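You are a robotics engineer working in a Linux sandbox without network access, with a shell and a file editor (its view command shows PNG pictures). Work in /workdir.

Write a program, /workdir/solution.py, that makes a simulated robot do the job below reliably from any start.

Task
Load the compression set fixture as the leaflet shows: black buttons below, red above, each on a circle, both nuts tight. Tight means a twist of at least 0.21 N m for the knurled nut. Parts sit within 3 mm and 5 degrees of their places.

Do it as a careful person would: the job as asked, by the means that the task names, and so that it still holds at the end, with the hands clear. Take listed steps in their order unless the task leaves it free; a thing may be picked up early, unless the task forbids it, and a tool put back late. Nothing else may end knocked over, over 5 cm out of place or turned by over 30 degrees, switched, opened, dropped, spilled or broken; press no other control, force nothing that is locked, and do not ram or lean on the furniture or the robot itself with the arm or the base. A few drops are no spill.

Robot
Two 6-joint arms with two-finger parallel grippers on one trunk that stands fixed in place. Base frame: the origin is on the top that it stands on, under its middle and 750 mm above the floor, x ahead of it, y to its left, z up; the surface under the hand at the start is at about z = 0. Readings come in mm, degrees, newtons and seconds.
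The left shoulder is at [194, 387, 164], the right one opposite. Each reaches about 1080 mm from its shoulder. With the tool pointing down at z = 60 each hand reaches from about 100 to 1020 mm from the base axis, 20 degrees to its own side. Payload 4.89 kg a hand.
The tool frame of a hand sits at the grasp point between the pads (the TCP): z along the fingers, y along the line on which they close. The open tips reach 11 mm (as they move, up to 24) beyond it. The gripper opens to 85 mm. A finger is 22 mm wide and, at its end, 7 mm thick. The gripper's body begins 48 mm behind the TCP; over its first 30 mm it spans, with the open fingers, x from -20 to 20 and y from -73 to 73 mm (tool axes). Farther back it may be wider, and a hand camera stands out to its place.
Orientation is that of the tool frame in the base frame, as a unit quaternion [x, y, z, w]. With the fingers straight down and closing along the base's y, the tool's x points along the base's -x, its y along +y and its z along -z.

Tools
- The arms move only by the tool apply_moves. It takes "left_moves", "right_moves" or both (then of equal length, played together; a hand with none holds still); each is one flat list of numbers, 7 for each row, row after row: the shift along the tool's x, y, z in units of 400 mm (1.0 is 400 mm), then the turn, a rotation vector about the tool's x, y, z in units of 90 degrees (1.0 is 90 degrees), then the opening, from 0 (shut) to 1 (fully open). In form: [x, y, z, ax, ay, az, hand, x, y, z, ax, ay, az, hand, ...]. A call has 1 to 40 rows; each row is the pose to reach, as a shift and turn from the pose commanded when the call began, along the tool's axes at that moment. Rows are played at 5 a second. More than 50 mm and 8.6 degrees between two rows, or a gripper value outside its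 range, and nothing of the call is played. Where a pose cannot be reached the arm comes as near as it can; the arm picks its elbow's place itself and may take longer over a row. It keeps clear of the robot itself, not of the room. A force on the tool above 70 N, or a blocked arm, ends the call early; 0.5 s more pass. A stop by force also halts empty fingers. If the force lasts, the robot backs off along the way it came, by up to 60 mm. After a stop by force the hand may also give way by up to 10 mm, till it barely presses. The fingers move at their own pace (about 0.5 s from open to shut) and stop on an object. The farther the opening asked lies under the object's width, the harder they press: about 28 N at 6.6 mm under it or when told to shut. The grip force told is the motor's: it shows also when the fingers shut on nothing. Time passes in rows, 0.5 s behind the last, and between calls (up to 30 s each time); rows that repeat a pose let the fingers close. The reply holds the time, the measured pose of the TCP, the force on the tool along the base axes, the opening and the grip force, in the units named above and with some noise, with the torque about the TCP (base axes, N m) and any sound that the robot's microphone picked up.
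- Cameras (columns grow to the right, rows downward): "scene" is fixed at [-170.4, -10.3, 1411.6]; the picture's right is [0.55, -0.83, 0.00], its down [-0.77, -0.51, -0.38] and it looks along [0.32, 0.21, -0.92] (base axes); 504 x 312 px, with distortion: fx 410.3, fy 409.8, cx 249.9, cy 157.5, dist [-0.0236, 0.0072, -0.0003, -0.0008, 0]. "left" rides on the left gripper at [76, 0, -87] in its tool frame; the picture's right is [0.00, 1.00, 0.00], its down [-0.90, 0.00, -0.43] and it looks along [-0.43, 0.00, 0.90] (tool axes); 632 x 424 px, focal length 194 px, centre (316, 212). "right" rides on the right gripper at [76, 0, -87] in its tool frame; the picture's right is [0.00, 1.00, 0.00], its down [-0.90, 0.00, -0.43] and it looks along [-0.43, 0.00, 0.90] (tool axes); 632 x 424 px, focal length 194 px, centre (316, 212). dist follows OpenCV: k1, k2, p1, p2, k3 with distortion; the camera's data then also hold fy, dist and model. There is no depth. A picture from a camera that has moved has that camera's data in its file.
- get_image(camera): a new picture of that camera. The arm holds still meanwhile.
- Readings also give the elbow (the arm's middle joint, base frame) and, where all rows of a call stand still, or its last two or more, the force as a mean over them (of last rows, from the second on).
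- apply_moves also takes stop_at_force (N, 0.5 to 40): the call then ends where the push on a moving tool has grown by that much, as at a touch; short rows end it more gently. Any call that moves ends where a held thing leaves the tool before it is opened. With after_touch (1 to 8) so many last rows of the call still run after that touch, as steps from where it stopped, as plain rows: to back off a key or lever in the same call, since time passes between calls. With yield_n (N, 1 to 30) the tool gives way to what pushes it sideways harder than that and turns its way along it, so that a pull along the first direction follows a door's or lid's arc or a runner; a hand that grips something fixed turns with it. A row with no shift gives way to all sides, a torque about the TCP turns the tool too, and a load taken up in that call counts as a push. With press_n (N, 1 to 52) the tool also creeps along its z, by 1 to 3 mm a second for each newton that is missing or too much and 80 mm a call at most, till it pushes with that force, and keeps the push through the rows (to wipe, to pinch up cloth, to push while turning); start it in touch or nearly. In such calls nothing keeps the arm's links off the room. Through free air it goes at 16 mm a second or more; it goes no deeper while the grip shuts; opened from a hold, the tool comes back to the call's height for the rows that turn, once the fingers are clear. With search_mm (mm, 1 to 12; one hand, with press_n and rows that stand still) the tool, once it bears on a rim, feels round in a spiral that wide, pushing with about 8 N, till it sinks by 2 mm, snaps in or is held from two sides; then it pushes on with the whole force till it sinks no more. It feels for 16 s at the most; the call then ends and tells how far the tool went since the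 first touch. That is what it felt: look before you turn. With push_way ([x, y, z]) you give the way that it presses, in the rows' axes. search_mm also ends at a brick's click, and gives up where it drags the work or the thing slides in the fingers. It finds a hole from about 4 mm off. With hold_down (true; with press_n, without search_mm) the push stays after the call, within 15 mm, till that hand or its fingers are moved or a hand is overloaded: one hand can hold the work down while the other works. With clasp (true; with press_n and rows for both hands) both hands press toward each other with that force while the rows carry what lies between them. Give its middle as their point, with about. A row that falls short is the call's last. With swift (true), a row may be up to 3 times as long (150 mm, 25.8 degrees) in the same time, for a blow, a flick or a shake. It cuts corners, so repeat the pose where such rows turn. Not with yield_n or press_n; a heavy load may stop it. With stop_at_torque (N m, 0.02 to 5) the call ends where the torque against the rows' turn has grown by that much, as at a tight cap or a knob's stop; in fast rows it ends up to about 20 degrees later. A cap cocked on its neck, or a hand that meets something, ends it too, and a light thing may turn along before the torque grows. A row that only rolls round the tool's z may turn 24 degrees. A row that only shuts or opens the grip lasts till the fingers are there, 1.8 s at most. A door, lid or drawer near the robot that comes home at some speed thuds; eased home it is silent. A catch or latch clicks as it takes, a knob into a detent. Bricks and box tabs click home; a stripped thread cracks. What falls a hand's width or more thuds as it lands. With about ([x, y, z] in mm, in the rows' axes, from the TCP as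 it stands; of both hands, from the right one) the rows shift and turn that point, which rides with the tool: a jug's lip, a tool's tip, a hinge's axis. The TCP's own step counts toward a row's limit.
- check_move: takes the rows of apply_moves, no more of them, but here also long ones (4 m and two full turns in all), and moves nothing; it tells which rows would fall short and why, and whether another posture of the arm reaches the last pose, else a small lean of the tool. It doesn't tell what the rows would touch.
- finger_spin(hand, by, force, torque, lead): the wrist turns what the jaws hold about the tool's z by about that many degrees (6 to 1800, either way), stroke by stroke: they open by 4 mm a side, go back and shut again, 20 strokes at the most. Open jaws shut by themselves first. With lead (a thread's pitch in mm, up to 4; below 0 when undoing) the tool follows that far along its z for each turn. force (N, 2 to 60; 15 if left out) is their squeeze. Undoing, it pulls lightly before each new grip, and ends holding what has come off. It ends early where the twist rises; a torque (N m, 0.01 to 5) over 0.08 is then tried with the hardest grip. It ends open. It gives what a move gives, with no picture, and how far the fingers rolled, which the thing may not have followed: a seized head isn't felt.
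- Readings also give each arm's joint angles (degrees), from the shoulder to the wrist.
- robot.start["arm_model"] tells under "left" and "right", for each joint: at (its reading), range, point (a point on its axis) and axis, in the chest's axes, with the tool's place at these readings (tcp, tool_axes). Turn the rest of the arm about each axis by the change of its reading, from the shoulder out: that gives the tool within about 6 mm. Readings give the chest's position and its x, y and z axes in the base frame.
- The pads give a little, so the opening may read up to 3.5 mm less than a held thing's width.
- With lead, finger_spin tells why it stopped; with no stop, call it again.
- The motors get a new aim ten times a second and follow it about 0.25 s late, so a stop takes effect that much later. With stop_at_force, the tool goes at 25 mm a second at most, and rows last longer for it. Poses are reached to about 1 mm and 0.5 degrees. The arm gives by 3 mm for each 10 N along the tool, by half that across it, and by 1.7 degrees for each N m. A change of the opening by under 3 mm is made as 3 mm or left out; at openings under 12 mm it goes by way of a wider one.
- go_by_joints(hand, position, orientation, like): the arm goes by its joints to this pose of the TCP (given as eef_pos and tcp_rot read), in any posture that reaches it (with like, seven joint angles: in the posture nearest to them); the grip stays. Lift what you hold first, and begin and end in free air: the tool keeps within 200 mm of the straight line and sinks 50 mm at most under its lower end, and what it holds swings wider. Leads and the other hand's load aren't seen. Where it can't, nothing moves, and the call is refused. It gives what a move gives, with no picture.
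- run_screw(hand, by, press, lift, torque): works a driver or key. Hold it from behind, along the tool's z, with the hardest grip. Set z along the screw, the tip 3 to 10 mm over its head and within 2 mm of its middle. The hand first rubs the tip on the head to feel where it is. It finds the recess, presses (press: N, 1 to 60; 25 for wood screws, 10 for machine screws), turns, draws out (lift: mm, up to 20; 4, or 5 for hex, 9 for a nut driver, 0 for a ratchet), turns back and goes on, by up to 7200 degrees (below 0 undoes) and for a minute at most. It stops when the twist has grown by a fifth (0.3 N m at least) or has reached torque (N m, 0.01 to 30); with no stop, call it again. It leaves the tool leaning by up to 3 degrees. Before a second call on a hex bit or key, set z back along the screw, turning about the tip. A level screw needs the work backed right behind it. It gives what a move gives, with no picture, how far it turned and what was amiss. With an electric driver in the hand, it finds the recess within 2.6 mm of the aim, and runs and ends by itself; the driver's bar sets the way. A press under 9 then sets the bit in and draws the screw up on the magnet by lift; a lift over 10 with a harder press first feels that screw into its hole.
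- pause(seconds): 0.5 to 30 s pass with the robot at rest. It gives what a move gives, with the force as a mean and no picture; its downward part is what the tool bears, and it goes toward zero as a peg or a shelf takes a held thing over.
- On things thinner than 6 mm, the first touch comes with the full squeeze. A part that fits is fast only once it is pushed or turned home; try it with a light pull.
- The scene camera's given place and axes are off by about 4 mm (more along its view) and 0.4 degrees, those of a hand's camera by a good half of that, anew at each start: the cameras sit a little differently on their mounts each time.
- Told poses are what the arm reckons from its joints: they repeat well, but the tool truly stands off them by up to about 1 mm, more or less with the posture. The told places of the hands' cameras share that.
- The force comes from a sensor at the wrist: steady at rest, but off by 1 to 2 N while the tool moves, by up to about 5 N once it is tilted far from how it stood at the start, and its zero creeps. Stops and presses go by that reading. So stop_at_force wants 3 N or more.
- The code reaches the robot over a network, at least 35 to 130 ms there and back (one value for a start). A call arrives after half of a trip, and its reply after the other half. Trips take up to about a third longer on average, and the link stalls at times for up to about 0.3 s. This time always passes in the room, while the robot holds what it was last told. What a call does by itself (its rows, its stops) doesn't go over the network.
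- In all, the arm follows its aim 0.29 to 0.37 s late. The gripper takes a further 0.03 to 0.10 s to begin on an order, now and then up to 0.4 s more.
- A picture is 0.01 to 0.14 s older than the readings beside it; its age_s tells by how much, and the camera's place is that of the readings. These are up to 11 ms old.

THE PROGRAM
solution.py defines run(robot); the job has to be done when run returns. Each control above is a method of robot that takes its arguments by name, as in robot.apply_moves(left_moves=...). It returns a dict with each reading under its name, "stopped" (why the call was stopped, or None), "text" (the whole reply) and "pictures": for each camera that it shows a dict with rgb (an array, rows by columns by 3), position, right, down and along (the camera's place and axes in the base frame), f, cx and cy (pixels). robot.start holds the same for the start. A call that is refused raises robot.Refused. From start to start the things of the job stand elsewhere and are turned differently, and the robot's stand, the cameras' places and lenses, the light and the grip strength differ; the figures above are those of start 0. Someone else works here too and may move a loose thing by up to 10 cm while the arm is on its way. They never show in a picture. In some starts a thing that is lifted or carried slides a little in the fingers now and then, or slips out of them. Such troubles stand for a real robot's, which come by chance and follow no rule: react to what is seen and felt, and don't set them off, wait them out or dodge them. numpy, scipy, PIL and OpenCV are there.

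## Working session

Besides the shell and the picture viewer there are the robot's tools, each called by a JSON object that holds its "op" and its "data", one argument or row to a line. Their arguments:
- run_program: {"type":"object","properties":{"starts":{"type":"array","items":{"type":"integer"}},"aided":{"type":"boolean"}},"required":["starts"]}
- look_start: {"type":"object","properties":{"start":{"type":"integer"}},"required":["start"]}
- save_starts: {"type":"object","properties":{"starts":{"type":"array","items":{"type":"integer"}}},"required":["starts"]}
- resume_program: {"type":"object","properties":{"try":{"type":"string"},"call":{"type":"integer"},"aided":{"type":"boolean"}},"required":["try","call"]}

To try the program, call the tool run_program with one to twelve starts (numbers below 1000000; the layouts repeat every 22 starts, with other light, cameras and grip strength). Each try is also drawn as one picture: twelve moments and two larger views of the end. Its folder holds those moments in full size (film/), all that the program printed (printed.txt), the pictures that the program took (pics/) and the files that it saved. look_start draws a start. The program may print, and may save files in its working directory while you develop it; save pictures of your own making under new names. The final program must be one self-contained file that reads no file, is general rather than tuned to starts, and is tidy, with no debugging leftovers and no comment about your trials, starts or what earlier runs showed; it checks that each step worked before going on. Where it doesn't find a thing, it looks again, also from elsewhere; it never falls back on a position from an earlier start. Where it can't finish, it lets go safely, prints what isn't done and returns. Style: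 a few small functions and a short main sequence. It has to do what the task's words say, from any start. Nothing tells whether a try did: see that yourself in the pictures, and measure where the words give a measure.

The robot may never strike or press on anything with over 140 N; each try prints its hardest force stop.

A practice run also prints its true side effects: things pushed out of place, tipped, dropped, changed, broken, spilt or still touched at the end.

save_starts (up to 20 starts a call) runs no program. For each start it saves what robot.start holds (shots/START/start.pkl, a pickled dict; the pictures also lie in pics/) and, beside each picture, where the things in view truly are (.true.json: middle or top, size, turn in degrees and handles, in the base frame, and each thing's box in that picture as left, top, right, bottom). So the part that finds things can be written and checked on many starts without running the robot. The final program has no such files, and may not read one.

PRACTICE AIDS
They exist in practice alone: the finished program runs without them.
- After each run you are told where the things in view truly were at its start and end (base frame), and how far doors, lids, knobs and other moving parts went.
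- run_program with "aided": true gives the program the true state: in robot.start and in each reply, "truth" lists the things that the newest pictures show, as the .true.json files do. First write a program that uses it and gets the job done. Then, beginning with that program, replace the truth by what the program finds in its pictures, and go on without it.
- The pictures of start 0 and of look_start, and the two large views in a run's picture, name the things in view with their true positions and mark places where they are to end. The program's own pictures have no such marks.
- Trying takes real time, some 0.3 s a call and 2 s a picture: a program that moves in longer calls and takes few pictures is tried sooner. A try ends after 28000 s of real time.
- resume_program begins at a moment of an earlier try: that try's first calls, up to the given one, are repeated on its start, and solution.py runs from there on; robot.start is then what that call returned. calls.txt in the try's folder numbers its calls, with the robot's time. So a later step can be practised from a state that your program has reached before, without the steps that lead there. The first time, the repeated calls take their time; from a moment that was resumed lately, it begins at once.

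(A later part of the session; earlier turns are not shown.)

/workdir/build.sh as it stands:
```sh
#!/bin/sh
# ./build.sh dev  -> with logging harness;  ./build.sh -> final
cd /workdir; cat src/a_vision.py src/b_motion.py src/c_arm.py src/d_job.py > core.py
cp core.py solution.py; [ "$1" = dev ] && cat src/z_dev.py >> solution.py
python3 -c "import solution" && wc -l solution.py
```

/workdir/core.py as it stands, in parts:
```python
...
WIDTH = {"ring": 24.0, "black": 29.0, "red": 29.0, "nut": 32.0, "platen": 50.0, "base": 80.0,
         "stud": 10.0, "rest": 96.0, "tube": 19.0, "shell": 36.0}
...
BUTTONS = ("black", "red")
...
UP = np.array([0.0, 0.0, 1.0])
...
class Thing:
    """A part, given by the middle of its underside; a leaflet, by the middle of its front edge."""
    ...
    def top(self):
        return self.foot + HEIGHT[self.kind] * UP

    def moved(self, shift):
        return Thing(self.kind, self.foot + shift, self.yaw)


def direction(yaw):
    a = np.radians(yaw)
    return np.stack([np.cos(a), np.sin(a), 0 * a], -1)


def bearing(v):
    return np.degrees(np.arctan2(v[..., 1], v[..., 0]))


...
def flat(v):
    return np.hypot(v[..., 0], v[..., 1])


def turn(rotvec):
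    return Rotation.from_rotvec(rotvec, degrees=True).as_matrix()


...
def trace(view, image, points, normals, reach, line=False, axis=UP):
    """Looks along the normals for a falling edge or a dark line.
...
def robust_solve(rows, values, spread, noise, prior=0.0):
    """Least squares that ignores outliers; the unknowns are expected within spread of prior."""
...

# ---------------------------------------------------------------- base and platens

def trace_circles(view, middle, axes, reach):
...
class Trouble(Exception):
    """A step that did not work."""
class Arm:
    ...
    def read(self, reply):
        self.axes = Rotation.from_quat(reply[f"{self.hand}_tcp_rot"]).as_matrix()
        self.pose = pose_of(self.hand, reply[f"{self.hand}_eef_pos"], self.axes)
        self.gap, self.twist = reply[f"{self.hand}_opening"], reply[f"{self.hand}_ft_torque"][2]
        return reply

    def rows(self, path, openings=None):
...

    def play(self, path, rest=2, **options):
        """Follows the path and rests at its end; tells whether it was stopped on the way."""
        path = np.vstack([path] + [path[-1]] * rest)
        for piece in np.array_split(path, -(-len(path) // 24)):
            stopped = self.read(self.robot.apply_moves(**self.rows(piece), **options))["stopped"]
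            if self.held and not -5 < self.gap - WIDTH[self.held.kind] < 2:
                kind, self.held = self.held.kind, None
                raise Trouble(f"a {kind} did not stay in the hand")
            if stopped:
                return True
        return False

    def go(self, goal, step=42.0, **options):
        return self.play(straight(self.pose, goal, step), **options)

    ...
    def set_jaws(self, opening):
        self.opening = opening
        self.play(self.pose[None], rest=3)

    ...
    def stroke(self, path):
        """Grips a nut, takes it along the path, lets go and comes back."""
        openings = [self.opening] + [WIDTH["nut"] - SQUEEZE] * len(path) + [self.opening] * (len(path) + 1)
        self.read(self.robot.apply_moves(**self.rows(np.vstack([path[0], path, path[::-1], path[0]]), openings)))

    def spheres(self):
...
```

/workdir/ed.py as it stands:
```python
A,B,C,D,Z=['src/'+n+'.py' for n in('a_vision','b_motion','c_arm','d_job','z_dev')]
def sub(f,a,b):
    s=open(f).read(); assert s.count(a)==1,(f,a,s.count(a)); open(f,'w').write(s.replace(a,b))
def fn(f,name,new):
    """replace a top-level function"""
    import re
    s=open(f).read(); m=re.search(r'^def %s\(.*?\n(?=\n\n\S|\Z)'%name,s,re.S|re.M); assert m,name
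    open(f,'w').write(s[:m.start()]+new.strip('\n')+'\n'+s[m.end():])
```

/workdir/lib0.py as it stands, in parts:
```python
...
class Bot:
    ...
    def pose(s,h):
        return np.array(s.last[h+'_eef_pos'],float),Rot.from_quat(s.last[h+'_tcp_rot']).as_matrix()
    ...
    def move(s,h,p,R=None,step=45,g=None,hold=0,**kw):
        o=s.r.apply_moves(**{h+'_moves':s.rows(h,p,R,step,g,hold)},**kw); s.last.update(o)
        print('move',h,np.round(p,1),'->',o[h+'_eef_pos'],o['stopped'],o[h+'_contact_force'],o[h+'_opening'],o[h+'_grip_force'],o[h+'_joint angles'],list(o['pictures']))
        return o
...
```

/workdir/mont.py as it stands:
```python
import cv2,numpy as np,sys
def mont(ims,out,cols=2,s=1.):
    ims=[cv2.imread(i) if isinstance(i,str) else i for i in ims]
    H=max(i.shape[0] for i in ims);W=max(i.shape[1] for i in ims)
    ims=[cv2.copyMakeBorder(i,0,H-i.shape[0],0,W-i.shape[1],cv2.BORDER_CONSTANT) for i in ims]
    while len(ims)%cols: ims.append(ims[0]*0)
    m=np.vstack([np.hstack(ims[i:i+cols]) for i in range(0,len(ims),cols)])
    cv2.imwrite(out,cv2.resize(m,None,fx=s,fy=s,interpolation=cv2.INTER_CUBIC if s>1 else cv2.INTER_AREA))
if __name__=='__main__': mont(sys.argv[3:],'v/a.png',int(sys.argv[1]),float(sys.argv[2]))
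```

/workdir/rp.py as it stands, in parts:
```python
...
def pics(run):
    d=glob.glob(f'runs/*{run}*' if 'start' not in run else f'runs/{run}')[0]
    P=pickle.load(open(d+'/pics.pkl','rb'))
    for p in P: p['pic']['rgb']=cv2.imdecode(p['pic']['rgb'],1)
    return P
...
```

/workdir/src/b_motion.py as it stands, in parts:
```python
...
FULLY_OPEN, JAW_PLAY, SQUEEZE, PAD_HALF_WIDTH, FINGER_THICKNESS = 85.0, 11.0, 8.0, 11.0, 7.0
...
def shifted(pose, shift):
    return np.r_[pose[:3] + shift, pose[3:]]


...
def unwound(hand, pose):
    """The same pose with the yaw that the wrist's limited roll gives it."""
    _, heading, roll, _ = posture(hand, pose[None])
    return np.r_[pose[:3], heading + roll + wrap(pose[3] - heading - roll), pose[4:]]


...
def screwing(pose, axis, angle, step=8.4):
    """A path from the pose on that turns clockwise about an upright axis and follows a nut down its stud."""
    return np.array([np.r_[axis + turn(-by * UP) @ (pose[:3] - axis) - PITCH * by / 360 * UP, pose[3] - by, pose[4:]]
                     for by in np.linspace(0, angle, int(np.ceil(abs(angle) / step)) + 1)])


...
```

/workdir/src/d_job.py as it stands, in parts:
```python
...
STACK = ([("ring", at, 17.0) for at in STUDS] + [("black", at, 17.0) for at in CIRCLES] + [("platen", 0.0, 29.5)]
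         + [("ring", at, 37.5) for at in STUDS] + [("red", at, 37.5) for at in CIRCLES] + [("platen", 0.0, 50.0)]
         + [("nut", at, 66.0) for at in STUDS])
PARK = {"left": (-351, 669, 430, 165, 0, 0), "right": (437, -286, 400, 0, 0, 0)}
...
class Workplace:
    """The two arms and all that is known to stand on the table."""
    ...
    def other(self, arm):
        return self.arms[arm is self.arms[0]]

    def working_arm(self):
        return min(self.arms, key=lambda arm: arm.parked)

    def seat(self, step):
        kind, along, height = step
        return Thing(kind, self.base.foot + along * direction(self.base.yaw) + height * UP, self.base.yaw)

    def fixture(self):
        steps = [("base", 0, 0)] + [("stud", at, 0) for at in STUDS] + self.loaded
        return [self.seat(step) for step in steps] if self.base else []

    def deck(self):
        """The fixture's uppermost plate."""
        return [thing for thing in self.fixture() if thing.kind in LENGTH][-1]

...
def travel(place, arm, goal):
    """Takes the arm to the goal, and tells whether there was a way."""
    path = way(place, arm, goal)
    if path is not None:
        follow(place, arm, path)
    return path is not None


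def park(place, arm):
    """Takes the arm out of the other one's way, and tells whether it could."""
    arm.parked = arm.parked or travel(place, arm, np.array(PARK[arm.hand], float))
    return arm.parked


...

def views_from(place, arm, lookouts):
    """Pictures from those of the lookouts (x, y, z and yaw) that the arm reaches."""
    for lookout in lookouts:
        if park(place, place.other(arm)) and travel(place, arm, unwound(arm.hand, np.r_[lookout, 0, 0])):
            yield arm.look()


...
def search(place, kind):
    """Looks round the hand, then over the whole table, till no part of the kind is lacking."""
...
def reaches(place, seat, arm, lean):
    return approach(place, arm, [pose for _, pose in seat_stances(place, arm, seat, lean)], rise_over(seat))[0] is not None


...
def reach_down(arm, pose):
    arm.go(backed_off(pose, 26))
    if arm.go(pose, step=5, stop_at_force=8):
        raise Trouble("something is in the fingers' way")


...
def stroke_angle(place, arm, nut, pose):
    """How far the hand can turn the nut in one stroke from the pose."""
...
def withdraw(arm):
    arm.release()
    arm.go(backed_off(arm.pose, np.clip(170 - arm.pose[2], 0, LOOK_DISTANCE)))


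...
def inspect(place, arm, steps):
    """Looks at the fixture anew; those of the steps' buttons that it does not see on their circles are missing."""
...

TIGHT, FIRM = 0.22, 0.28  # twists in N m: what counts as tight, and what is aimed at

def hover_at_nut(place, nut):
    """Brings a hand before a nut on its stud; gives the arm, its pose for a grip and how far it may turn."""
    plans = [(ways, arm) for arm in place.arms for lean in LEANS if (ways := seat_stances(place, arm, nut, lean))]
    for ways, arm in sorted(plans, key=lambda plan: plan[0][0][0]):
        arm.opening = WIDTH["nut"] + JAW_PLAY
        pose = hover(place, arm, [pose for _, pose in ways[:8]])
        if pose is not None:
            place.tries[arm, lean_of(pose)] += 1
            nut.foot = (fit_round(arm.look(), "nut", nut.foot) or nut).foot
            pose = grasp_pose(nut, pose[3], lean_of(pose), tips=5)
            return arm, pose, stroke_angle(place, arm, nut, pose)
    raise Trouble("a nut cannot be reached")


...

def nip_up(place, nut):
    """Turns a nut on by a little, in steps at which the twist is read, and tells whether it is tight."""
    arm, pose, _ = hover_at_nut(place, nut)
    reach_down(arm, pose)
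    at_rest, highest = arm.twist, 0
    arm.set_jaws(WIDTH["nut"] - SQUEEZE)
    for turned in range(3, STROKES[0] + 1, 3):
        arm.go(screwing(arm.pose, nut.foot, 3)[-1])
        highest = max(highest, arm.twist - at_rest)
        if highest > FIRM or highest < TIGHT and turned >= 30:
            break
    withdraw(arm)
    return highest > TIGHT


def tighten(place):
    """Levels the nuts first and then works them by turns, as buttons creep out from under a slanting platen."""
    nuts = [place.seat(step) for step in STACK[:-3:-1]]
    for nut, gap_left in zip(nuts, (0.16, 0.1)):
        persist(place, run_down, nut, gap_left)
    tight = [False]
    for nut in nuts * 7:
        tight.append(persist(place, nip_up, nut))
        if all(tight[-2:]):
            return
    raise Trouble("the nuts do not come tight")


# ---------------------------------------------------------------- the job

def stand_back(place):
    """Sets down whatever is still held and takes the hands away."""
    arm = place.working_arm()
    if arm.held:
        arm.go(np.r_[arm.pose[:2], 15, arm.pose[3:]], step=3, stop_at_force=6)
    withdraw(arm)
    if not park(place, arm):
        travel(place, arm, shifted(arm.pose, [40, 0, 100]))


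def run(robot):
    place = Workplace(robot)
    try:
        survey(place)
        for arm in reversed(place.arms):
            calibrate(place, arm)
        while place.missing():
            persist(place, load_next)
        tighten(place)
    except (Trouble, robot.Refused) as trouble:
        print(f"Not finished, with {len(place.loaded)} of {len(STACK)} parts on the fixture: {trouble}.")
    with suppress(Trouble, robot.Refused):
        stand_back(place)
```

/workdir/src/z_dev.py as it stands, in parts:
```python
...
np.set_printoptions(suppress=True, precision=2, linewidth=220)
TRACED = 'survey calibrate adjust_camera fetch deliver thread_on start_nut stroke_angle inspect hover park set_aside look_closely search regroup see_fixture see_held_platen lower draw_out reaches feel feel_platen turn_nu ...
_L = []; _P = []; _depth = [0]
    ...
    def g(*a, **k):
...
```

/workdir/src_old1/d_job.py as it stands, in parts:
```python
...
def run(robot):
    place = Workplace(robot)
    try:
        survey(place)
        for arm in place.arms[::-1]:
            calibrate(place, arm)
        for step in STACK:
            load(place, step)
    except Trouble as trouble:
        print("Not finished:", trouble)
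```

```bash
cd /workdir && cp -r src src_old5 && python3 - <<'E'
from ed import *
sub(A,'''# ---------------------------------------------------------------- base and platens
''','''def creep(view, button):
    """How far a button between two plates stands from its place, by the dark arc of its near side."""
    normals = direction(bearing(view.eye - button.foot) + np.arange(-85, 86, 5))
    shift = np.zeros(3)
    for reach in (6, 4, 3):
        points = button.foot + shift + WIDTH[button.kind] / 2 * normals
        offset, _, _ = trace(view, -np.log(view.grey), points, normals, reach)
        shift[:2] += robust_solve(normals[:, :2], offset, [9, 9], 0.5)[0]
    return shift


# ---------------------------------------------------------------- base and platens
''')
sub(D,'''def views_from(place, arm, lookouts):
    """Pictures from those of the lookouts (x, y, z and yaw) that the arm reaches."""
    for lookout in lookouts:
        if park(place, place.other(arm)) and travel(place, arm, unwound(arm.hand, np.r_[lookout, 0, 0])):''','''def views_from(place, arm, lookouts, pitch=0):
    """Pictures from those of the lookouts (x, y, z and yaw) that the arm reaches."""
    for lookout in lookouts:
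        if park(place, place.other(arm)) and travel(place, arm, unwound(arm.hand, np.r_[lookout, pitch, 0])):''')
sub(D,'''# ---------------------------------------------------------------- the job
''','''def check_buttons(place):
    """Looks between the plates from the side, to see that the buttons have kept their places."""
    inspect(place, place.working_arm(), [])
    yaws = place.base.yaw + np.array([90, -90, 65, -65, 115, -115, 50, -50])
    lookouts = np.c_[place.base.foot - 75 * direction(yaws) + 85 * UP, yaws]
    for arm in sorted(place.arms, key=lambda arm: arm.parked):
        arm.opening = FULLY_OPEN
        for view in views_from(place, arm, lookouts, pitch=-48):
            shifts = np.array([creep(view, thing) for thing in place.fixture() if thing.kind in BUTTONS])
            if flat(shifts - np.median(shifts, 0)).max() < 3:
                return
    raise Trouble("the buttons are not seen on their circles")


# ---------------------------------------------------------------- the job
''')
sub(D,'''        tighten(place)
''','''        tighten(place)
        check_buttons(place)
''')
fn(D,'stand_back','''
def stand_back(place):
    """Sets down whatever is still held and takes the hands away."""
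    arm = place.working_arm()
    if arm.held:
        arm.go(np.r_[arm.pose[:2], 15, arm.pose[3:]], step=3, stop_at_force=6)
    if arm.held or not park(place, arm):
        withdraw(arm)
    if not park(place, arm):
        travel(place, arm, shifted(arm.pose, [40, 0, 100]))
''')
sub(Z,"nip_up stand_back'","nip_up stand_back check_buttons creep'")
E
./build.sh dev
cat > t21.py <<'E'
from rp import *; import core; from core import *
np.set_printoptions(suppress=True,precision=1,linewidth=200)
p=pics('024')[1]; v=view(p); T=p['truth']; b=[t for t in T if t['name']=='fixture base'][0]
base=np.r_[b['centre'][:2],0.]
for k,at,z in STACK:
    if k in BUTTONS:
        t=Thing(k,base+at*direction(b['yaw'])+z*UP); tr=min((x for x in T if 'button' in x['name']),key=lambda x:np.linalg.norm(np.array(x['centre'])-t.foot-6*UP))
        print(k,at,creep(v,t)@turn(b['yaw']*UP),(np.array(tr['centre'])-t.foot)@turn(b['yaw']*UP), [ (creep(v,t.moved(d))+d)@turn(b['yaw']*UP) for d in (np.array([4.,0,0]),np.array([0,4.,0]),np.array([-8,0.,0]))])
E
python3 t21.py
```

```text
1363 solution.py
black -40.0 [1.6 0.9 0. ] [ 0.9 -0.2  6. ] [array([1.7, 0.7, 0. ]), array([1.6, 0.8, 0. ]), array([1.7, 0.9, 0. ])]
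black 0.0 [1.  1.9 0. ] [0. 0. 6.] [array([0.9, 1.8, 0. ]), array([1.1, 1.9, 0. ]), array([1.2, 1.8, 0. ])]
black 40.0 [2.2 2.9 0. ] [0.2 1.  6. ] [array([2.2, 2.8, 0. ]), array([2.3, 3.1, 0. ]), array([-1.2,  2.3,  0. ])]
red -40.0 [-0.4 -0.7  0. ] [ 0.9 -0.2  6.5] [array([-0.3, -0.5,  0. ]), array([-0.3, -0.5,  0. ]), array([-0.5, -0.5,  0. ])]
red 0.0 [1. 0. 0.] [0.  0.  6.5] [array([ 1.9, -2.2,  0. ]), array([0.5, 1.3, 0. ]), array([-1.5,  0.8,  0. ])]
red 40.0 [-0.1 -2.2  0. ] [ 0.  -0.   6.5] [array([ 0.1, -1.7,  0. ]), array([1. , 0.1, 0. ]), array([1.3, 1.3, 0. ])]
```

```bash
cd /workdir && python3 - <<'E'
from ed import *
fn(D,'stand_back','''
def stand_back(place):
    """Sets down whatever is still held and takes the hands away."""
    arm = place.working_arm()
    if arm.held:
        arm.go(np.r_[arm.pose[:2], 15, arm.pose[3:]], step=3, stop_at_force=6)
    withdraw(arm)
    if not park(place, arm):
        travel(place, arm, shifted(arm.pose, [40, 0, 100]))
''')
fn(D,'check_buttons','''
def views_from_side(place):
    """Pictures that look in between the fixture's plates."""
    yaws = place.base.yaw + np.array([90, -90, 65, -65, 115, -115, 50, -50])
    for arm in sorted(place.arms, key=lambda arm: arm.parked):
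        arm.opening = FULLY_OPEN
        yield from views_from(place, arm, np.c_[place.base.foot - 75 * direction(yaws) + 85 * UP, yaws], pitch=-48)


def check_buttons(place):
    """Sees to it that no button has crept away from the others while the nuts were turned."""
    inspect(place, place.working_arm(), [])
    buttons = [thing for thing in place.fixture() if thing.kind in BUTTONS]
    looks = ([creep(view, button) for button in buttons] for view in islice(views_from_side(place), 3))
    kept = any(flat(shifts - np.median(shifts, 0)).max() < 3 for shifts in looks)
    park(place, place.working_arm())
    if not kept:
        raise Trouble("the buttons are not all seen on their circles")
''')
E
./build.sh dev
```

```text
1367 solution.py
```

{"op": "run_program", "data": {
  "starts": [67,34,33,50],
  "aided": true
}}

```text
start 67: the program ran to its end; ended at 887 s after 523 calls; force stops 0; side effects: none; picture: runs/026_start67/film.png
truly, at the start (base frame, mm): fixture base middle [211.0, 367.0, 34.0], turned -71.0 degrees; set button middle [216.0, 87.0, 6.0], turned -178.0 degrees; set button middle [556.0, 132.0, 6.0], turned -134.0 degrees; set button middle [335.0, 73.0, 6.0], turned 136.0 degrees; spacer ring middle [456.0, 346.0, 5.0], turned -46.0 degrees; spacer ring middle [450.0, 415.0, 5.0], turned 100.0 degrees; platen middle [214.0, 606.0, 18.0], turned -86.0 degrees; set button middle [331.0, 374.0, 6.0], turned 153.0 degrees; set button middle [114.0, 220.0, 6.0], turned 178.0 degrees; set button middle [401.0, 116.0, 6.0], turned 115.0 degrees; spacer ring middle [223.0, 219.0, 5.0], turned 27.0 degrees; spacer ring middle [384.0, 177.0, 5.0], turned -74.0 degrees; platen middle [310.0, 613.0, 18.0], turned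 -86.0 degrees; knurled nut middle [399.0, 403.0, 9.0], turned -88.0 degrees; knurled nut middle [434.0, 515.0, 9.0], turned -151.0 degrees; rubber charge middle [380.0, -52.0, 6.0], turned -94.0 degrees
truly, at the end (base frame, mm): fixture base middle [212.0, 367.0, 34.0], turned -72.0 degrees; spacer ring middle [236.0, 295.0, 22.0], turned -132.0 degrees; platen middle [212.0, 367.0, 54.0], turned 109.0 degrees; spacer ring middle [236.0, 295.0, 42.0], turned -86.0 degrees; platen middle [212.0, 367.0, 33.0], turned 108.0 degrees; knurled nut middle [236.0, 295.0, 74.0], turned 155.0 degrees; knurled nut middle [188.0, 440.0, 67.0], turned -73.0 degrees; plate rest middle [262.0, 609.0, 7.0], turned -85.0 degrees; guide pin middle [415.0, -226.0, 50.0], turned -90.0 degrees; leaflet middle [599.0, -360.0, 133.0], turned -90.0 degrees; leaflet middle [606.0, 403.0, 133.0], turned -89.0 degrees; core pin middle [415.0, -278.0, 26.0], turned -90.0 degrees; core pin middle [415.0, -330.0, 26.0], turned -90.0 degrees; guide pin middle [415.0, -434.0, 50.0], turned -90.0 degrees; core pin middle [415.0, -382.0, 26.0], turned -90.0 degrees; pin block middle [415.0, -330.0, 10.0], turned -90.0 degrees
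Not finished, with 14 of 14 parts on the fixture: row 1 steps farther than a row can; nothing moved.
loaded 14 sim 886s calls 523 pics 65 real 1110s

start 34: the program ran to its end; ended at 1480 s after 884 calls; force stops 0; side effects: none; picture: runs/026_start34/film.png
truly, at the start (base frame, mm): fixture base middle [150.0, 72.0, 34.0], turned 88.0 degrees; set button middle [230.0, -57.0, 6.0], turned 67.0 degrees; set button middle [426.0, 8.0, 6.0], turned -158.0 degrees; set button middle [316.0, 43.0, 6.0], turned 65.0 degrees; spacer ring middle [232.0, 273.0, 5.0], turned -75.0 degrees; spacer ring middle [303.0, 282.0, 5.0], turned 63.0 degrees; platen middle [262.0, 559.0, 18.0], turned -123.0 degrees; set button middle [189.0, 355.0, 6.0], turned 31.0 degrees; set button middle [264.0, 201.0, 6.0], turned 138.0 degrees; set button middle [324.0, 182.0, 6.0], turned -163.0 degrees; spacer ring middle [365.0, 126.0, 5.0], turned -166.0 degrees; spacer ring middle [389.0, 56.0, 5.0], turned -89.0 degrees; platen middle [343.0, 507.0, 18.0], turned -123.0 degrees; knurled nut middle [126.0, 228.0, 9.0], turned 49.0 degrees; knurled nut middle [309.0, 373.0, 9.0], turned 46.0 degrees; inner tube middle [310.0, -129.0, 12.0], turned -90.0 degrees
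truly, at the end (base frame, mm): fixture base middle [150.0, 72.0, 34.0], turned 88.0 degrees; set button middle [147.0, 75.0, 23.0], turned 40.0 degrees; set button middle [152.0, 32.0, 23.0], turned 103.0 degrees; set button middle [151.0, 112.0, 23.0], turned 34.0 degrees; spacer ring middle [153.0, 147.0, 42.0], turned -32.0 degrees; spacer ring middle [146.0, -4.0, 42.0], turned 88.0 degrees; platen middle [150.0, 72.0, 53.0], turned 88.0 degrees; set button middle [152.0, 109.0, 43.0], turned -32.0 degrees; set button middle [156.0, 71.0, 43.0], turned 57.0 degrees; set button middle [151.0, 36.0, 43.0], turned 90.0 degrees; spacer ring middle [147.0, -4.0, 22.0], turned 27.0 degrees; spacer ring middle [153.0, 148.0, 22.0], turned -46.0 degrees; platen middle [149.0, 72.0, 33.0], turned 88.0 degrees; knurled nut middle [152.0, 148.0, 66.0], turned -50.0 degrees; knurled nut middle [147.0, -4.0, 66.0], turned 10.0 degrees; guide pin middle [415.0, -326.0, 50.0], turned -90.0 degrees
Not finished, with 14 of 14 parts on the fixture: the buttons are not all seen on their circles.
loaded 14 sim 1480s calls 884 pics 101 real 3066s

start 33: the program ran to its end; ended at 1226 s after 678 calls; force stops 0; side effects: none; picture: runs/026_start33/film.png
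truly, at the start (base frame, mm): fixture base middle [250.0, 276.0, 34.0], turned -169.0 degrees; set button middle [235.0, 381.0, 6.0], turned -152.0 degrees; set button middle [368.0, 179.0, 6.0], turned -117.0 degrees; set button middle [256.0, 63.0, 6.0], turned -77.0 degrees; spacer ring middle [392.0, 405.0, 5.0], turned 49.0 degrees; spacer ring middle [394.0, 265.0, 5.0], turned -70.0 degrees; platen middle [253.0, 604.0, 18.0], turned -76.0 degrees; set button middle [476.0, 72.0, 6.0], turned -49.0 degrees; set button middle [405.0, 100.0, 6.0], turned 14.0 degrees; set button middle [311.0, 141.0, 6.0], turned 114.0 degrees; spacer ring middle [627.0, 207.0, 5.0], turned -30.0 degrees; spacer ring middle [303.0, 365.0, 5.0], turned -70.0 degrees; platen middle [346.0, 628.0, 18.0], turned -76.0 degrees; knurled nut middle [273.0, 439.0, 9.0], turned -128.0 degrees; knurled nut middle [460.0, 228.0, 9.0], turned -108.0 degrees; rubber charge middle [380.0, -52.0, 6.0], turned -94.0 degrees
truly, at the end (base frame, mm): fixture base middle [250.0, 275.0, 34.0], turned -169.0 degrees; platen middle [250.0, 275.0, 53.0], turned 11.0 degrees; set button middle [212.0, 267.0, 43.0], turned 95.0 degrees; platen middle [250.0, 275.0, 33.0], turned 10.0 degrees; knurled nut middle [175.0, 261.0, 66.0], turned 43.0 degrees; knurled nut middle [325.0, 289.0, 67.0], turned -63.0 degrees; guide pin middle [415.0, -226.0, 50.0], turned -90.0 degrees; leaflet middle [599.0, -360.0, 133.0], turned -90.0 degrees; core pin middle [415.0, -278.0, 26.0], turned -90.0 degrees; core pin middle [415.0, -330.0, 26.0], turned -90.0 degrees; guide pin middle [415.0, -434.0, 50.0], turned -90.0 degrees; core pin middle [415.0, -382.0, 26.0], turned -90.0 degrees; pin block middle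 [415.0, -330.0, 10.0], turned -90.0 degrees; mould base middle [290.0, -330.0, 12.0], turned -90.0 degrees; rubber charge middle [380.0, -140.0, 6.0], turned -85.0 degrees; inner tube middle [310.0, -165.0, 12.0], turned -90.0 degrees
loaded 14 sim 1226s calls 678 pics 86 real 1856s

start 50: the program ran to its end; ended at 1217 s after 633 calls; force stops 0; side effects: none; picture: runs/026_start50/film.png
truly, at the start (base frame, mm): fixture base middle [309.0, 326.0, 34.0], turned 145.0 degrees; set button middle [416.0, 45.0, 6.0], turned 88.0 degrees; set button middle [153.0, 227.0, 6.0], turned 41.0 degrees; set button middle [194.0, 94.0, 6.0], turned 83.0 degrees; spacer ring middle [459.0, 454.0, 5.0], turned 173.0 degrees; spacer ring middle [452.0, 272.0, 5.0], turned -94.0 degrees; platen middle [216.0, 638.0, 18.0], turned -102.0 degrees; set button middle [515.0, 131.0, 6.0], turned -61.0 degrees; set button middle [15.0, 262.0, 6.0], turned 33.0 degrees; set button middle [338.0, 173.0, 6.0], turned 173.0 degrees; spacer ring middle [260.0, 160.0, 5.0], turned 102.0 degrees; spacer ring middle [226.0, 48.0, 5.0], turned -76.0 degrees; platen middle [310.0, 618.0, 18.0], turned -102.0 degrees; knurled nut middle [412.0, 97.0, 9.0], turned 25.0 degrees; knurled nut middle [452.0, 514.0, 9.0], turned 98.0 degrees; leaflet middle [594.0, 385.0, 133.0], turned -89.0 degrees
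truly, at the end (base frame, mm): fixture base middle [309.0, 325.0, 34.0], turned 145.0 degrees; platen middle [309.0, 325.0, 33.0], turned 145.0 degrees; platen middle [308.0, 325.0, 54.0], turned 145.0 degrees; knurled nut middle [371.0, 282.0, 67.0], turned 108.0 degrees; knurled nut middle [246.0, 369.0, 66.0], turned 30.0 degrees; guide pin middle [415.0, -226.0, 50.0], turned -90.0 degrees; leaflet middle [599.0, -360.0, 133.0], turned -90.0 degrees; core pin middle [415.0, -278.0, 26.0], turned -90.0 degrees; core pin middle [415.0, -330.0, 26.0], turned -90.0 degrees; guide pin middle [415.0, -434.0, 50.0], turned -90.0 degrees; core pin middle [415.0, -382.0, 26.0], turned -90.0 degrees; pin block middle [415.0, -330.0, 10.0], turned -90.0 degrees; mould base middle [290.0, -330.0, 12.0], turned -90.0 degrees; rubber charge middle [380.0, -140.0, 6.0], turned -85.0 degrees; inner tube middle [310.0, -165.0, 12.0], turned -90.0 degrees
loaded 14 sim 1216s calls 633 pics 78 real 1845s
```

```bash
cd /workdir; python3 tn.py 026 | cut -c1-260; grep -n "creep" runs/026_start{33,50}/log.txt | cut -c1-150; tail -32 runs/026_start67/log.txt | cut -c1-230
```

```text
== runs/026_start33
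RD 57.13 83.31 (1456) 77.10 (337) 75.98 (136) 75.48 (46) 75.13 | t866 [250. 276.] -42,-0 -1,0 39,-0 -41,-0 -0,-1 40,0 n75@-158 n66@81
RD 57.81 84.30 (1521) 77.93 (374) 76.70 (153) 76.01 (29) 75.80 | t1076 [250. 275.] -42,-0 -1,-1 39,-0 -41,-0 -1,-1 39,-0 n67@16 n66@81
NIP False F0 | t1100 [250. 275.] -42,-0 -1,-1 39,-0 -41,-0 -1,-1 39,-0 n67@16 n66@56
NIP False F0 | t1124 [250. 275.] -42,-0 -1,-1 39,-0 -41,1 -1,-1 39,-0 n67@-15 n66@56
NIP True F0 | t1143 [250. 275.] -42,-0 -1,0 39,-0 -41,1 -1,-1 39,1 n67@-15 n66@43
NIP False F0 | t1168 [250. 275.] -42,-0 -1,0 39,-0 -41,1 -1,-1 39,1 n67@-46 n66@44
NIP True F0 | t1186 [250. 275.] -42,-0 0,0 40,-1 -42,-0 -1,-1 39,1 n67@-41 n66@43
NIP True F0 | t1208 [250. 275.] -41,1 0,0 40,-1 -42,-0 -1,-1 39,1 n67@-63 n66@43
| t1226 [250. 275.] -41,1 0,0 40,-1 -42,-0 -1,-1 39,1 n67@-63 n66@43
== runs/026_start34
RD 58.18 83.72 (1341) 78.52 (405) 76.69 (75) 76.60 (59) 76.32 | t874 [150.  72.] -40,-0 0,0 39,-2 -40,-0 0,-1 39,-1 n75@-31 n67@25
RD 58.33 85.12 (1575) 78.54 (391) 77.14 (140) 76.62 (45) 76.48 | t1087 [150.  72.] -40,1 0,0 39,-1 -40,-0 0,-1 39,-1 n67@77 n67@25
NIP False F0 | t1112 [150.  72.] -40,1 0,0 39,-1 -40,-0 0,-1 39,-1 n67@77 n67@-3
NIP False F0 | t1137 [150.  72.] -40,1 0,0 39,-1 -40,-0 0,-1 39,-1 n67@48 n67@-3
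NIP False F0 | t1163 [150.  72.] -40,1 0,0 39,-1 -40,-0 0,-1 39,-1 n67@48 n67@-25
NIP False F0 | t1188 [150.  72.] -41,1 0,0 39,-1 -40,-1 0,-1 39,0 n66@30 n67@-24
NIP False F0 | t1214 [150.  72.] -41,-0 0,0 39,-1 -40,-1 0,-2 38,0 n67@31 n66@-44
NIP False F0 | t1239 [150.  72.] -41,-0 -0,1 39,-1 -40,-3 -1,-3 38,-1 n66@20 n66@-41
NIP False F0 | t1265 [150.  72.] -41,-1 1,1 39,0 -39,-4 -1,-5 38,-1 n66@23 n66@-46
NIP False F0 | t1290 [150.  72.] -41,-1 1,2 39,0 -38,-4 -1,-6 37,-1 n66@13 n66@-44
NIP False F0 | t1323 [150.  72.] -40,-2 2,2 39,0 -37,-3 -1,-7 37,-1 n66@14 n66@-49
NIP False F0 | t1347 [150.  72.] -40,-3 2,2 40,0 -36,-3 -1,-7 37,-1 n66@10 n66@-49
NIP False F0 | t1374 [150.  72.] -40,-3 2,3 40,0 -36,-2 -1,-7 37,-1 n66@10 n66@-50
NIP True F0 | t1405 [150.  72.] -40,-3 3,3 40,0 -36,-2 -1,-6 37,-1 n66@10 n66@-50
NIP True F0 | t1438 [150.  72.] -40,-3 3,3 40,0 -36,-2 -1,-6 37,-1 n66@10 n66@-50
!! TROUBLE the buttons are not all seen on their circles | t1480 [150.  72.] -40,-3 3,3 40,0 -36,-2 -1,-6 37,-1 n66@10 n66@-50
== runs/026_start50
RD 57.26 83.26 (1424) 77.60 (404) 76.14 (141) 75.50 (27) 75.48 | t848 [309. 326.] -40,1 0,0 40,1 -41,1 -1,0 40,0 n75@-13 n67@90
RD 57.71 83.93 (1472) 78.12 (427) 76.38 (113) 75.98 (42) 75.91 (29) 75.63 | t1079 [309. 325.] -40,-0 1,-1 40,0 -41,1 -1,-1 41,-1 n67@161 n67@90
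NIP False F0 | t1106 [309. 325.] -40,-0 1,-1 40,0 -41,1 -1,-1 41,-1 n67@161 n67@60
NIP False F0 | t1133 [309. 325.] -39,0 1,-1 40,0 -41,1 -1,0 41,-1 n67@131 n67@61
NIP False F0 | t1161 [309. 325.] -39,0 1,-1 40,0 -41,1 -1,0 41,-1 n67@132 n66@30
NIP True F0 | t1186 [309. 325.] -40,1 1,-1 40,0 -41,1 -1,0 41,-1 n67@108 n66@30
NIP True F0 | t1201 [309. 325.] -40,1 1,-0 40,0 -41,1 -1,1 41,-1 n67@108 n66@30
| t1216 [309. 325.] -40,1 1,-0 40,0 -41,1 -1,1 41,-1 n67@108 n66@30
== runs/026_start67
RD 57.63 84.67 (1610) 78.21 (446) 76.73 (180) | t886 [212. 367.] -40,-1 0,0 39,1 -40,-1 0,1 40,2 n67@-73 n74@155
runs/026_start33/log.txt:989:  > creep  black[289.45 282.04  17.  ]y-169.2 -> [1.93 1.83 0.  ]
runs/026_start33/log.txt:990:  > creep  black[250.16 274.56  17.  ]y-169.2 -> [0.76 1.68 0.  ]
runs/026_start33/log.txt:991:  > creep  black[210.86 267.09  17.  ]y-169.2 -> [0.59 2.1  0.  ]
runs/026_start33/log.txt:992:  > creep  red[289.45 282.04  37.5 ]y-169.2 -> [1.89 0.56 0.  ]
runs/026_start33/log.txt:993:  > creep  red[250.16 274.56  37.5 ]y-169.2 -> [1.01 1.1  0.  ]
runs/026_start33/log.txt:994:  > creep  red[210.86 267.09  37.5 ]y-169.2 -> [ 1.62 -0.86  0.  ]
runs/026_start50/log.txt:936:  > creep  black[340.9  302.02  17.  ]y144.9 -> [ 2.37 -0.07  0.  ]
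runs/026_start50/log.txt:937:  > creep  black[308.17 325.01  17.  ]y144.9 -> [0.38 1.76 0.  ]
runs/026_start50/log.txt:938:  > creep  black[275.43 348.    17.  ]y144.9 -> [1.95 0.62 0.  ]
runs/026_start50/log.txt:939:  > creep  red[340.9  302.02  37.5 ]y144.9 -> [ 2.41 -1.32  0.  ]
runs/026_start50/log.txt:940:  > creep  red[308.17 325.01  37.5 ]y144.9 -> [ 2.15 -0.83  0.  ]
runs/026_start50/log.txt:941:  > creep  red[275.43 348.    37.5 ]y144.9 -> [-0.37  1.63  0.  ]
    #499 t815 l8 {'stop_at_force': 8} [192.8, 440.9, 91.0] [19.5 36.1 -0.1] F [0.4, -0.4, 0.5] T [0.09, 0.05, -0.03] w 42.8 0.0
    #500 t820 l20  [193.4, 439.8, 90.3] [19.2 36.  -0. ] F [-0.1, -0.4, 0.1] T [0.06, 0.0, -0.01] w 43.2 0.0
    #501 t825 l20  [193.3, 441.4, 91.3] [19.  36.3 -0.3] F [0.1, -0.2, 0.2] T [0.04, 0.0, -0.01] w 43.2 0.0
    #502 t830 l20  [193.1, 440.5, 90.6] [19.4 35.8  0.6] F [0.0, -0.3, 0.4] T [0.06, 0.0, -0.02] w 43.2 0.0
    #503 t835 l20  [193.2, 441.2, 90.2] [19.  36.2 -0.5] F [0.2, -0.1, 0.1] T [0.04, 0.03, -0.02] w 42.8 0.0
    #504 t840 l20  [193.4, 440.7, 89.4] [19.4 35.8  0.2] F [-0.2, -0.6, 0.1] T [0.08, -0.02, -0.04] w 43.6 0.0
    #505 t845 l20  [193.0, 440.9, 89.9] [19.  36.1 -0.3] F [0.1, -0.3, 0.0] T [0.06, 0.03, -0.02] w 43.6 0.0
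    #506 t850 l20  [193.7, 441.2, 89.5] [19.4 35.9  0.3] F [0.2, -0.4, 0.1] T [0.07, 0.04, -0.03] w 43.6 0.0
    #507 t854 l12  [193.0, 441.2, 89.3] [19.1 36.   0. ] F [0.3, -0.2, -0.1] T [0.05, 0.07, -0.03] w 43.6 0.1
    #508 t856 l3  [212.8, 447.0, 117.5] [19.5 36.  -0.1] F [-0.1, -0.5, -0.1] T [0.06, 0.02, -0.04] w 43.6 0.0
  < turn_nut None
  > feel left [200.45 442.49 101.78  19.22  38.     2.  ]
    #509 t857 l3  [200.0, 443.3, 116.0] [19.2 38.1  2. ] F [0.2, -0.4, 0.0] T [0.08, 0.05, -0.03] w 0.0 25.7
    #510 t859 l11 {'stop_at_force': 5} [199.7, 442.2, 102.5] [19.2 38.1  2. ] F [0.0, -0.3, 0.9] T [0.05, 0.05, -0.01] w 0.0 25.7 stopped in row 8 (left hand): force; the commanded pose now lies on the row's line, as far along as 
    #511 t860 l9 {'stop_at_force': 5} [199.8, 442.3, 102.5] [19.2 38.1  2. ] F [0.4, -0.2, 0.4] T [0.01, 0.06, -0.01] w 0.0 26.4 stopped in row 2 (left hand): force; the commanded pose now lies on the row's line, as far along as t
    #512 t862 l3  [200.2, 442.1, 121.5] [19.4 37.9  2.2] F [0.3, -0.2, -0.6] T [0.02, 0.11, -0.03] w 0.0 25.7
    #513 t864 l4  [200.2, 442.1, 121.5] [19.4 37.9  2.2] F [0.4, -0.4, -0.3] T [0.04, 0.1, -0.05] w 42.8 0.1
  < feel 76.73
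  > turn_nut left nut[186.3  438.44  59.1 ]y109.2 [193.21 440.85  89.55  19.22  36.     0.  ] 180.61 60
    #514 t865 l3  [208.7, 446.7, 110.6] [18.8 36.1 -0.3] F [0.2, -0.1, 0.4] T [0.03, 0.01, 0.01] w 42.8 0.0
    #515 t867 l8 {'stop_at_force': 8} [192.9, 440.3, 89.7] [19.5 35.7 -0. ] F [0.4, 0.2, 0.9] T [0.03, 0.01, 0.02] w 42.8 0.1
    #516 t872 l20  [193.3, 440.8, 89.2] [18.8 35.9 -0.2] F [0.1, -0.1, 0.1] T [0.03, 0.03, -0.01] w 42.8 0.0
    #517 t877 l20  [193.5, 440.7, 89.7] [19.6 36.2  0.4] F [-0.1, -0.4, 0.2] T [0.07, -0.01, -0.02] w 42.8 0.0
    #518 t880 l20  [192.2, 436.3, 88.5] [-36.6  36.1   0.5] F [1.9, 8.5, -1.3] T [0.33, 0.12, -0.02] w 31.6 25.0 left hand out of reach, approached as far as the arm can: row 10 (row 10: the arm would meet the robot's body; short 
    #519 apply_moves REFUSED row 1 steps farther than a row can; nothing moved
> stand_back 
  #520 t883 l4  [192.3, 436.3, 88.4] [-36.8  36.2   0.4] F [0.2, 0.0, -1.1] T [0.09, 0.13, -0.02] w 43.2 0.0
  #521 t884 l4  [229.3, 406.3, 153.3] [-36.6  36.2  -0.2] F [0.1, 0.0, -1.2] T [0.09, 0.12, -0.03] w 43.2 0.0
  > park  left -> False
  #523 t886 l6  [269.1, 406.2, 253.3] [-36.6  36.   -0. ] F [0.0, 0.1, -1.4] T [0.1, 0.12, -0.05] w 43.2 0.1
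< stand_back None
SNAP t886 [212. 367.] -40,-1 0,0 39,1 -40,-1 0,1 40,2 n67@-73 n74@155
```

```bash
cd /workdir && cat > tw.py <<'E'
import sys,glob,re
# tw.py RUN : twists (x100, less the rest value) / gap per nip step
for d in sorted(sum([glob.glob(f'runs/{a}*') for a in sys.argv[1:]],[])):
    print('==',d); on=False
    for l in open(d+'/log.txt').read().split('\n'):
        s=l.strip()
        if s.startswith('> nip_up'): on=True; rest=None; o=[]; g=[];F=[]
        if not on: continue
        m=re.search(r' ([lr])\d+ .*\] \[(.*?)\] F \[(\S+), (\S+), (\S+)\] T \[\S+ \S+ (\S+)\] w (\S+) (\S+)',s)
        if m and 'stop_at_force' in s: rest=float(m[6]); head=m[1]+' '+' '.join(m[2].split())
        elif m and rest is not None and float(m[7])<34: o.append(round((float(m[6])-rest)*100)); g.append(float(m[7])); grip=m[8]; F.append(abs(complex(float(m[3]),float(m[4]))))
        if s.startswith('< nip_up'): print(head,'grip',grip,'w',min(g),max(g),f'F{max(F):.0f}',*o,s[9:],end=' ')
        if s.startswith('SNAP'): print(*s.split()[-2:]); on=False
    print()
E
python3 tw.py 026_start34 026_start33 026_start50; grep -n "#518" runs/026_start67/log.txt | cut -c200-600
```

```text
== runs/026_start33
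r 160.9 -0. -0.1 grip 38.1 w 30.9 31.5 F1 0 1 3 3 3 5 5 11 13 9 13 False n67@16 n66@56
r 145.9 0.1 0.3 grip 38.4 w 31.3 31.5 F1 0 3 2 4 2 4 4 3 4 4 6 False n67@-15 n66@56
r 161. 0.1 -0.1 grip 31.6 w 30.9 31.3 F1 2 19 22 24 28 31 True n67@-15 n66@43
r 145.9 -0.1 -0.2 grip 38.6 w 31.3 31.3 F3 -2 7 6 4 6 4 6 7 6 5 6 False n67@-46 n66@44
r 161. -0.1 0.2 grip 36.6 w 30.9 31.9 F6 -1 8 2 -5 11 34 True n67@-41 n66@43
r 145.8 0.3 -0.1 grip 39.6 w 31.5 31.5 F1 4 11 12 14 11 20 20 22 29 True n67@-63 n66@43

== runs/026_start34
l 42.9 0. 0. grip 21.3 w 30.8 31.1 F4 1 2 -2 3 2 3 4 -2 4 3 1 False n67@77 n67@-3
l -16.9 -0.3 -0.2 grip 21.2 w 31.6 31.9 F3 -1 2 0 1 -5 -5 -4 6 1 -1 5 False n67@48 n67@-3
l 27.5 -0. 0.1 grip 22.9 w 31.6 31.9 F4 1 7 7 7 7 8 15 12 3 2 4 False n67@48 n67@-25
l -17.2 -0.1 0.2 grip 18.8 w 30.8 31.9 F2 -3 -2 2 3 0 -9 -1 9 17 20 10 False n66@30 n67@-24
l 28. 0.4 -0. grip 20.5 w 30.8 31.6 F5 -6 -2 -2 6 3 15 7 10 9 12 16 False n67@31 n66@-44
l -17.2 0.1 -0. grip 21.9 w 31.1 31.9 F2 8 15 13 17 16 15 5 6 -5 0 -5 False n66@20 n66@-41
l 27.7 -0.3 0.2 grip 20.0 w 30.8 31.9 F3 8 12 10 11 4 8 -2 -9 -10 9 13 False n66@23 n66@-46
l -16.8 -0. -0.1 grip 22.0 w 30.8 31.9 F2 -14 -7 9 6 6 13 8 7 9 1 11 False n66@13 n66@-44
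l 28.1 0. -0.1 grip 22.7 w 30.8 31.9 F4 7 22 14 14 10 -1 1 -7 -9 -10 19 16 19 13 17 14 False n66@14 n66@-49
l -17. 0.2 0.1 grip 20.9 w 30.8 31.9 F2 -2 -2 -2 -7 -9 2 13 8 5 5 0 False n66@10 n66@-49
l 28.2 -0. 0.1 grip 21.9 w 30.8 31.9 F6 -10 17 18 16 9 14 5 1 -4 -6 -10 False n66@10 n66@-50
l -17. -0.1 0. grip 20.1 w 30.8 31.9 F4 4 10 7 0 -5 -7 17 24 20 14 9 9 5 0 -5 -6 True n66@10 n66@-50
l 28. 0.2 0.1 grip 22.8 w 30.8 31.9 F3 -14 15 27 18 16 10 8 1 1 -6 -7 12 21 21 13 7 True n66@10 n66@-50

== runs/026_start50
r -170.4 0.3 0.3 grip 43.9 w 31.6 31.6 F3 2 2 0 3 1 3 1 3 3 4 2 False n67@161 n67@60
r 159.9 0.2 -0.2 grip 43.5 w 32.0 32.0 F3 0 3 3 3 5 1 3 1 4 5 6 False n67@131 n67@61
r -170.4 0.2 0.2 grip 44.0 w 31.6 31.6 F3 4 7 6 4 9 6 9 11 18 21 18 False n67@132 n66@30
r 144.4 0.2 -0.1 grip 43.4 w 31.3 31.3 F3 -4 16 14 14 14 19 26 26 31 True n67@108 n66@30
r -170.6 0.2 0.4 grip 44.2 w 31.6 31.6 F3 2 48 True n67@108 n66@30

would meet the robot's body; short by 1.0 mm and 4.0 degrees)
```

```bash
cd /workdir && grep -n -B3 -A3 "> nip_up" runs/026_start34/log.txt | head -12 | cut -c1-170; grep -E " w 0.0 " runs/026_start34/log.txt | head -2 | cut -c1-170; for s in 33 34 50 67; do for h in l r; do grep -E "t[0-9]+ $h[0-9]+ .* w (2[0-9]|3[01])\.[0-9] " runs/026_start$s/log.txt | awk -v h=$h -v s=$s '{for(i=1;i<=NF;i++) if($i=="w"){t+=$(i+2);n++}} END{if(n)print s,h,n,t/n}'; done; done; cat xb.sh; python3 - <<'E'
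from rp import *
P=pics('026_start34'); print({p['hand']:p['mount'].round(3).tolist() for p in P}, P[-1]['base'])
E
head -3 runs/026_start34/calls.txt; grep -n "108[5-9]" runs/026_start34/calls.txt | cut -c1-150
```

```text
845-  #562 t1087 l4  [151.1, -6.2, 169.9] [12.9  2.1  1.5] F [0.2, -0.9, 0.0] T [0.13, 0.03, -0.03] w 54.0 0.0
846-< run_down None
847-SNAP t1087 [150.  72.] -40,1 0,0 39,-1 -40,-0 0,-1 39,-1 n67@77 n67@25
848:> nip_up  nut[153.82 146.91  58.14]y88.0
849-  > hover  left list8
850-    #564 t1089 l8  [153.5, 146.6, 162.7] [42.9  0.   0. ] F [0.4, -1.1, -0.1] T [0.16, 0.04, 0.01] w 43.1 0.1
851-  < hover [153.82 146.91  83.12  42.95   0.     0.  ]
--
868-  #584 t1112 l4  [153.7, 147.0, 166.9] [13.2  0.1  0. ] F [0.2, -0.9, -0.5] T [0.14, 0.02, -0.03] w 41.7 0.0
869-< nip_up False
870-SNAP t1112 [150.  72.] -40,1 0,0 39,-1 -40,-0 0,-1 39,-1 n67@77 n67@-3
871:> nip_up  nut[148.3   -4.63  58.15]y88.0
      #432 t685 l4  [153.4, 97.4, 96.6] [43.1  2.   2.1] F [0.0, 0.0, -0.1] T [-0.01, -0.01, 0.02] w 0.0 18.4
      #433 t688 l11 {'stop_at_force': 5} [153.2, 97.2, 82.6] [43.1  2.   2.1] F [0.1, -0.9, 1.7] T [0.09, 0.0, 0.01] w 0.0 18.5 stopped in row 9 (left hand): force; the c
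33 l 48 32.1875
33 r 97 33.6835
34 l 245 20.3339
34 r 6 15.6167
50 l 78 39.7192
50 r 39 42.3718
67 l 51 23.9373
67 r 30 18.9767
#!/bin/sh
cd /workdir; cat core.py exp_head2.py exp_$1.py src/z_dev.py > solution.py; python3 -c "import solution"
{'left': [-2.161, -1.211, -0.275, 0.185, -0.246, -0.054], 'right': [-0.568, 1.098, -2.859, 0.129, 0.035, 0.059]} {'kind': 'base', 'foot': array([150.91700834,  71.85465389,   0.        ]), 'yaw': np.float64(88.00874504375226), 'score': 1.0}
1 0.1 s check_move
2 3.4 s apply_moves
3 3.5 s check_move
561:561 1085.1 s apply_moves
562:562 1086.6 s apply_moves
563:563 1087.0 s check_move
564:564 1089.3 s apply_moves
565:565 1089.4 s get_image
566:566 1089.5 s check_move
567:567 1089.5 s check_move
568:568 1089.6 s check_move
569:569 1089.6 s check_move
```

```bash
cd /workdir && python3 - <<'E'
from ed import *
sub(C,'''    def play(self, path, rest=2, **options):''','''    def move(self, path, openings=None, **options):
        try:
            return self.read(self.robot.apply_moves(**self.rows(path, openings), **options))
        except self.robot.Refused as refusal:
            raise Trouble("the arm is not where it should be") from refusal

    def play(self, path, rest=2, **options):''')
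sub(C,'''stopped = self.read(self.robot.apply_moves(**self.rows(piece), **options))["stopped"]''','''stopped = self.move(piece, **options)["stopped"]''')
sub(C,'''        self.read(self.robot.apply_moves(**self.rows(np.vstack([path[0], path, path[::-1], path[0]]), openings)))
''','''        self.move(np.vstack([path[0], path, path[::-1], path[0]]), openings)
        if self.gap < WIDTH["nut"] + 2:
            raise Trouble("the hand was stopped while it turned a nut")
''')
sub(D,'''            return arm, pose, stroke_angle(place, arm, nut, pose)
''','''            return arm, pose, stroke_angle(place, arm, nut, shifted(pose, (place.deck().top[2] - nut.foot[2] - 2) * UP))
''')
fn(D,'nip_up','''
def nip_up(place, nut):
    """Turns a nut on slowly by a little, and tells whether the twist rose to tight."""
    arm, pose, _ = hover_at_nut(place, nut)
    reach_down(arm, pose)
    at_rest = arm.twist
    arm.set_jaws(WIDTH["nut"] - SQUEEZE)
    tight = arm.play(screwing(arm.pose, nut.foot, 31.5, step=1.5), stop_at_torque=max(TIGHT + at_rest - arm.twist, 0.1))
    withdraw(arm)
    return tight
''')
sub(D,'''TIGHT, FIRM = 0.22, 0.28  # twists in N m: what counts as tight, and what is aimed at''','''TIGHT = 0.3  # the twist that is aimed at, in N m''')
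sub(D,"except (Trouble, robot.Refused) as trouble","except Trouble as trouble")
sub(D,"with suppress(Trouble, robot.Refused):","with suppress(Trouble):")
E
./build.sh dev
cat > exp_head2.py <<'E'


MOUNT = {'left': [-2.161, -1.211, -0.275, 0.185, -0.246, -0.054], 'right': [-0.568, 1.098, -2.859, 0.129, 0.035, 0.059]}
def rebuild(robot, base, side=True):
    place = Workplace(robot); place.loaded = list(STACK); place.furniture = []
    for arm in place.arms:
        arm.parked = np.abs(arm.pose[:3] - PARK[arm.hand][:3]).max() < 10; arm.mount = np.array(MOUNT[arm.hand]); arm.opening = min(arm.gap, 85)
    place.base = Thing("base", np.r_[base[:2], 0.0], base[2])
    inspect(place, place.working_arm(), [])
    if side:
        for view in islice(views_from_side(place), 3):
            if sum('button' in t['name'] and flat(np.array(t['centre']) - place.base.foot) < 70 for t in robot.truth) == 6: break
    snap(place, 'start')
    return place


def snap(place, label=''):
    T = place.arms[0].robot.truth; b = [x for x in T if x['name'] == 'fixture base']
    if not b: return print(label, 'base unseen')
    c = np.array(b[0]['centre']); R = turn(b[0]['yaw'] * UP).T; o = []
    for x in T:
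        q = R @ (np.array(x['centre']) - c); k = x['name'].split()[-1][0]
        if k in 'bn' and x is not b[0] and abs(q[0]) < 100 and abs(q[1]) < 40: o.append((k, x['centre'][2] > 33, round(q[0]), f"{q[0]:.0f},{q[1]:.0f}" if k == 'b' else f"n{x['centre'][2]:.0f}@{x['yaw']:.0f}"))
    print(f"t{place.arms[0].robot.t:.0f}", ' '.join(x[3] for x in sorted(o)), label)
E
cat > exp_d.py <<'E'


def nip(place, nut, limits):
    arm, pose, _ = hover_at_nut(place, nut)
    reach_down(arm, pose); at_rest = arm.twist; out = []
    arm.set_jaws(WIDTH["nut"] - SQUEEZE)
    for limit in limits:
        y, t = arm.pose[3], arm.twist - at_rest
        tight = arm.play(screwing(arm.pose, nut.foot, 31.5, step=1.5), stop_at_torque=max(limit - t, 0.1))
        out.append(f"[{limit} from {t:.2f}: {tight} {y - arm.pose[3]:.0f}deg end {arm.twist - at_rest:.2f}]")
        if not tight: break
    withdraw(arm); snap(place, ' '.join(out))
    return tight


def run(robot):
    place = rebuild(robot, (150.9, 71.9, 88.0), side=False); arm = place.working_arm()
    print('air', [arm.play(screwing(arm.pose, arm.pose[:3], 12, step=1.5), stop_at_torque=q) for q in (0.02, 0.04, 0.06, 0.1)])
    nuts = [place.seat(step) for step in STACK[:-3:-1]]
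    for nut in nuts: nut.foot[2] = 58.1
    tight = [False]
    for nut in nuts * 5:
        tight.append(nip(place, nut, [0.3]))
        if all(tight[-2:]): break
    print('probe')
    for nut in nuts: nip(place, nut, [0.3, 0.35, 0.4, 0.5])
    check_buttons(place)
E
./xb.sh d
```

```text
1371 solution.py
```

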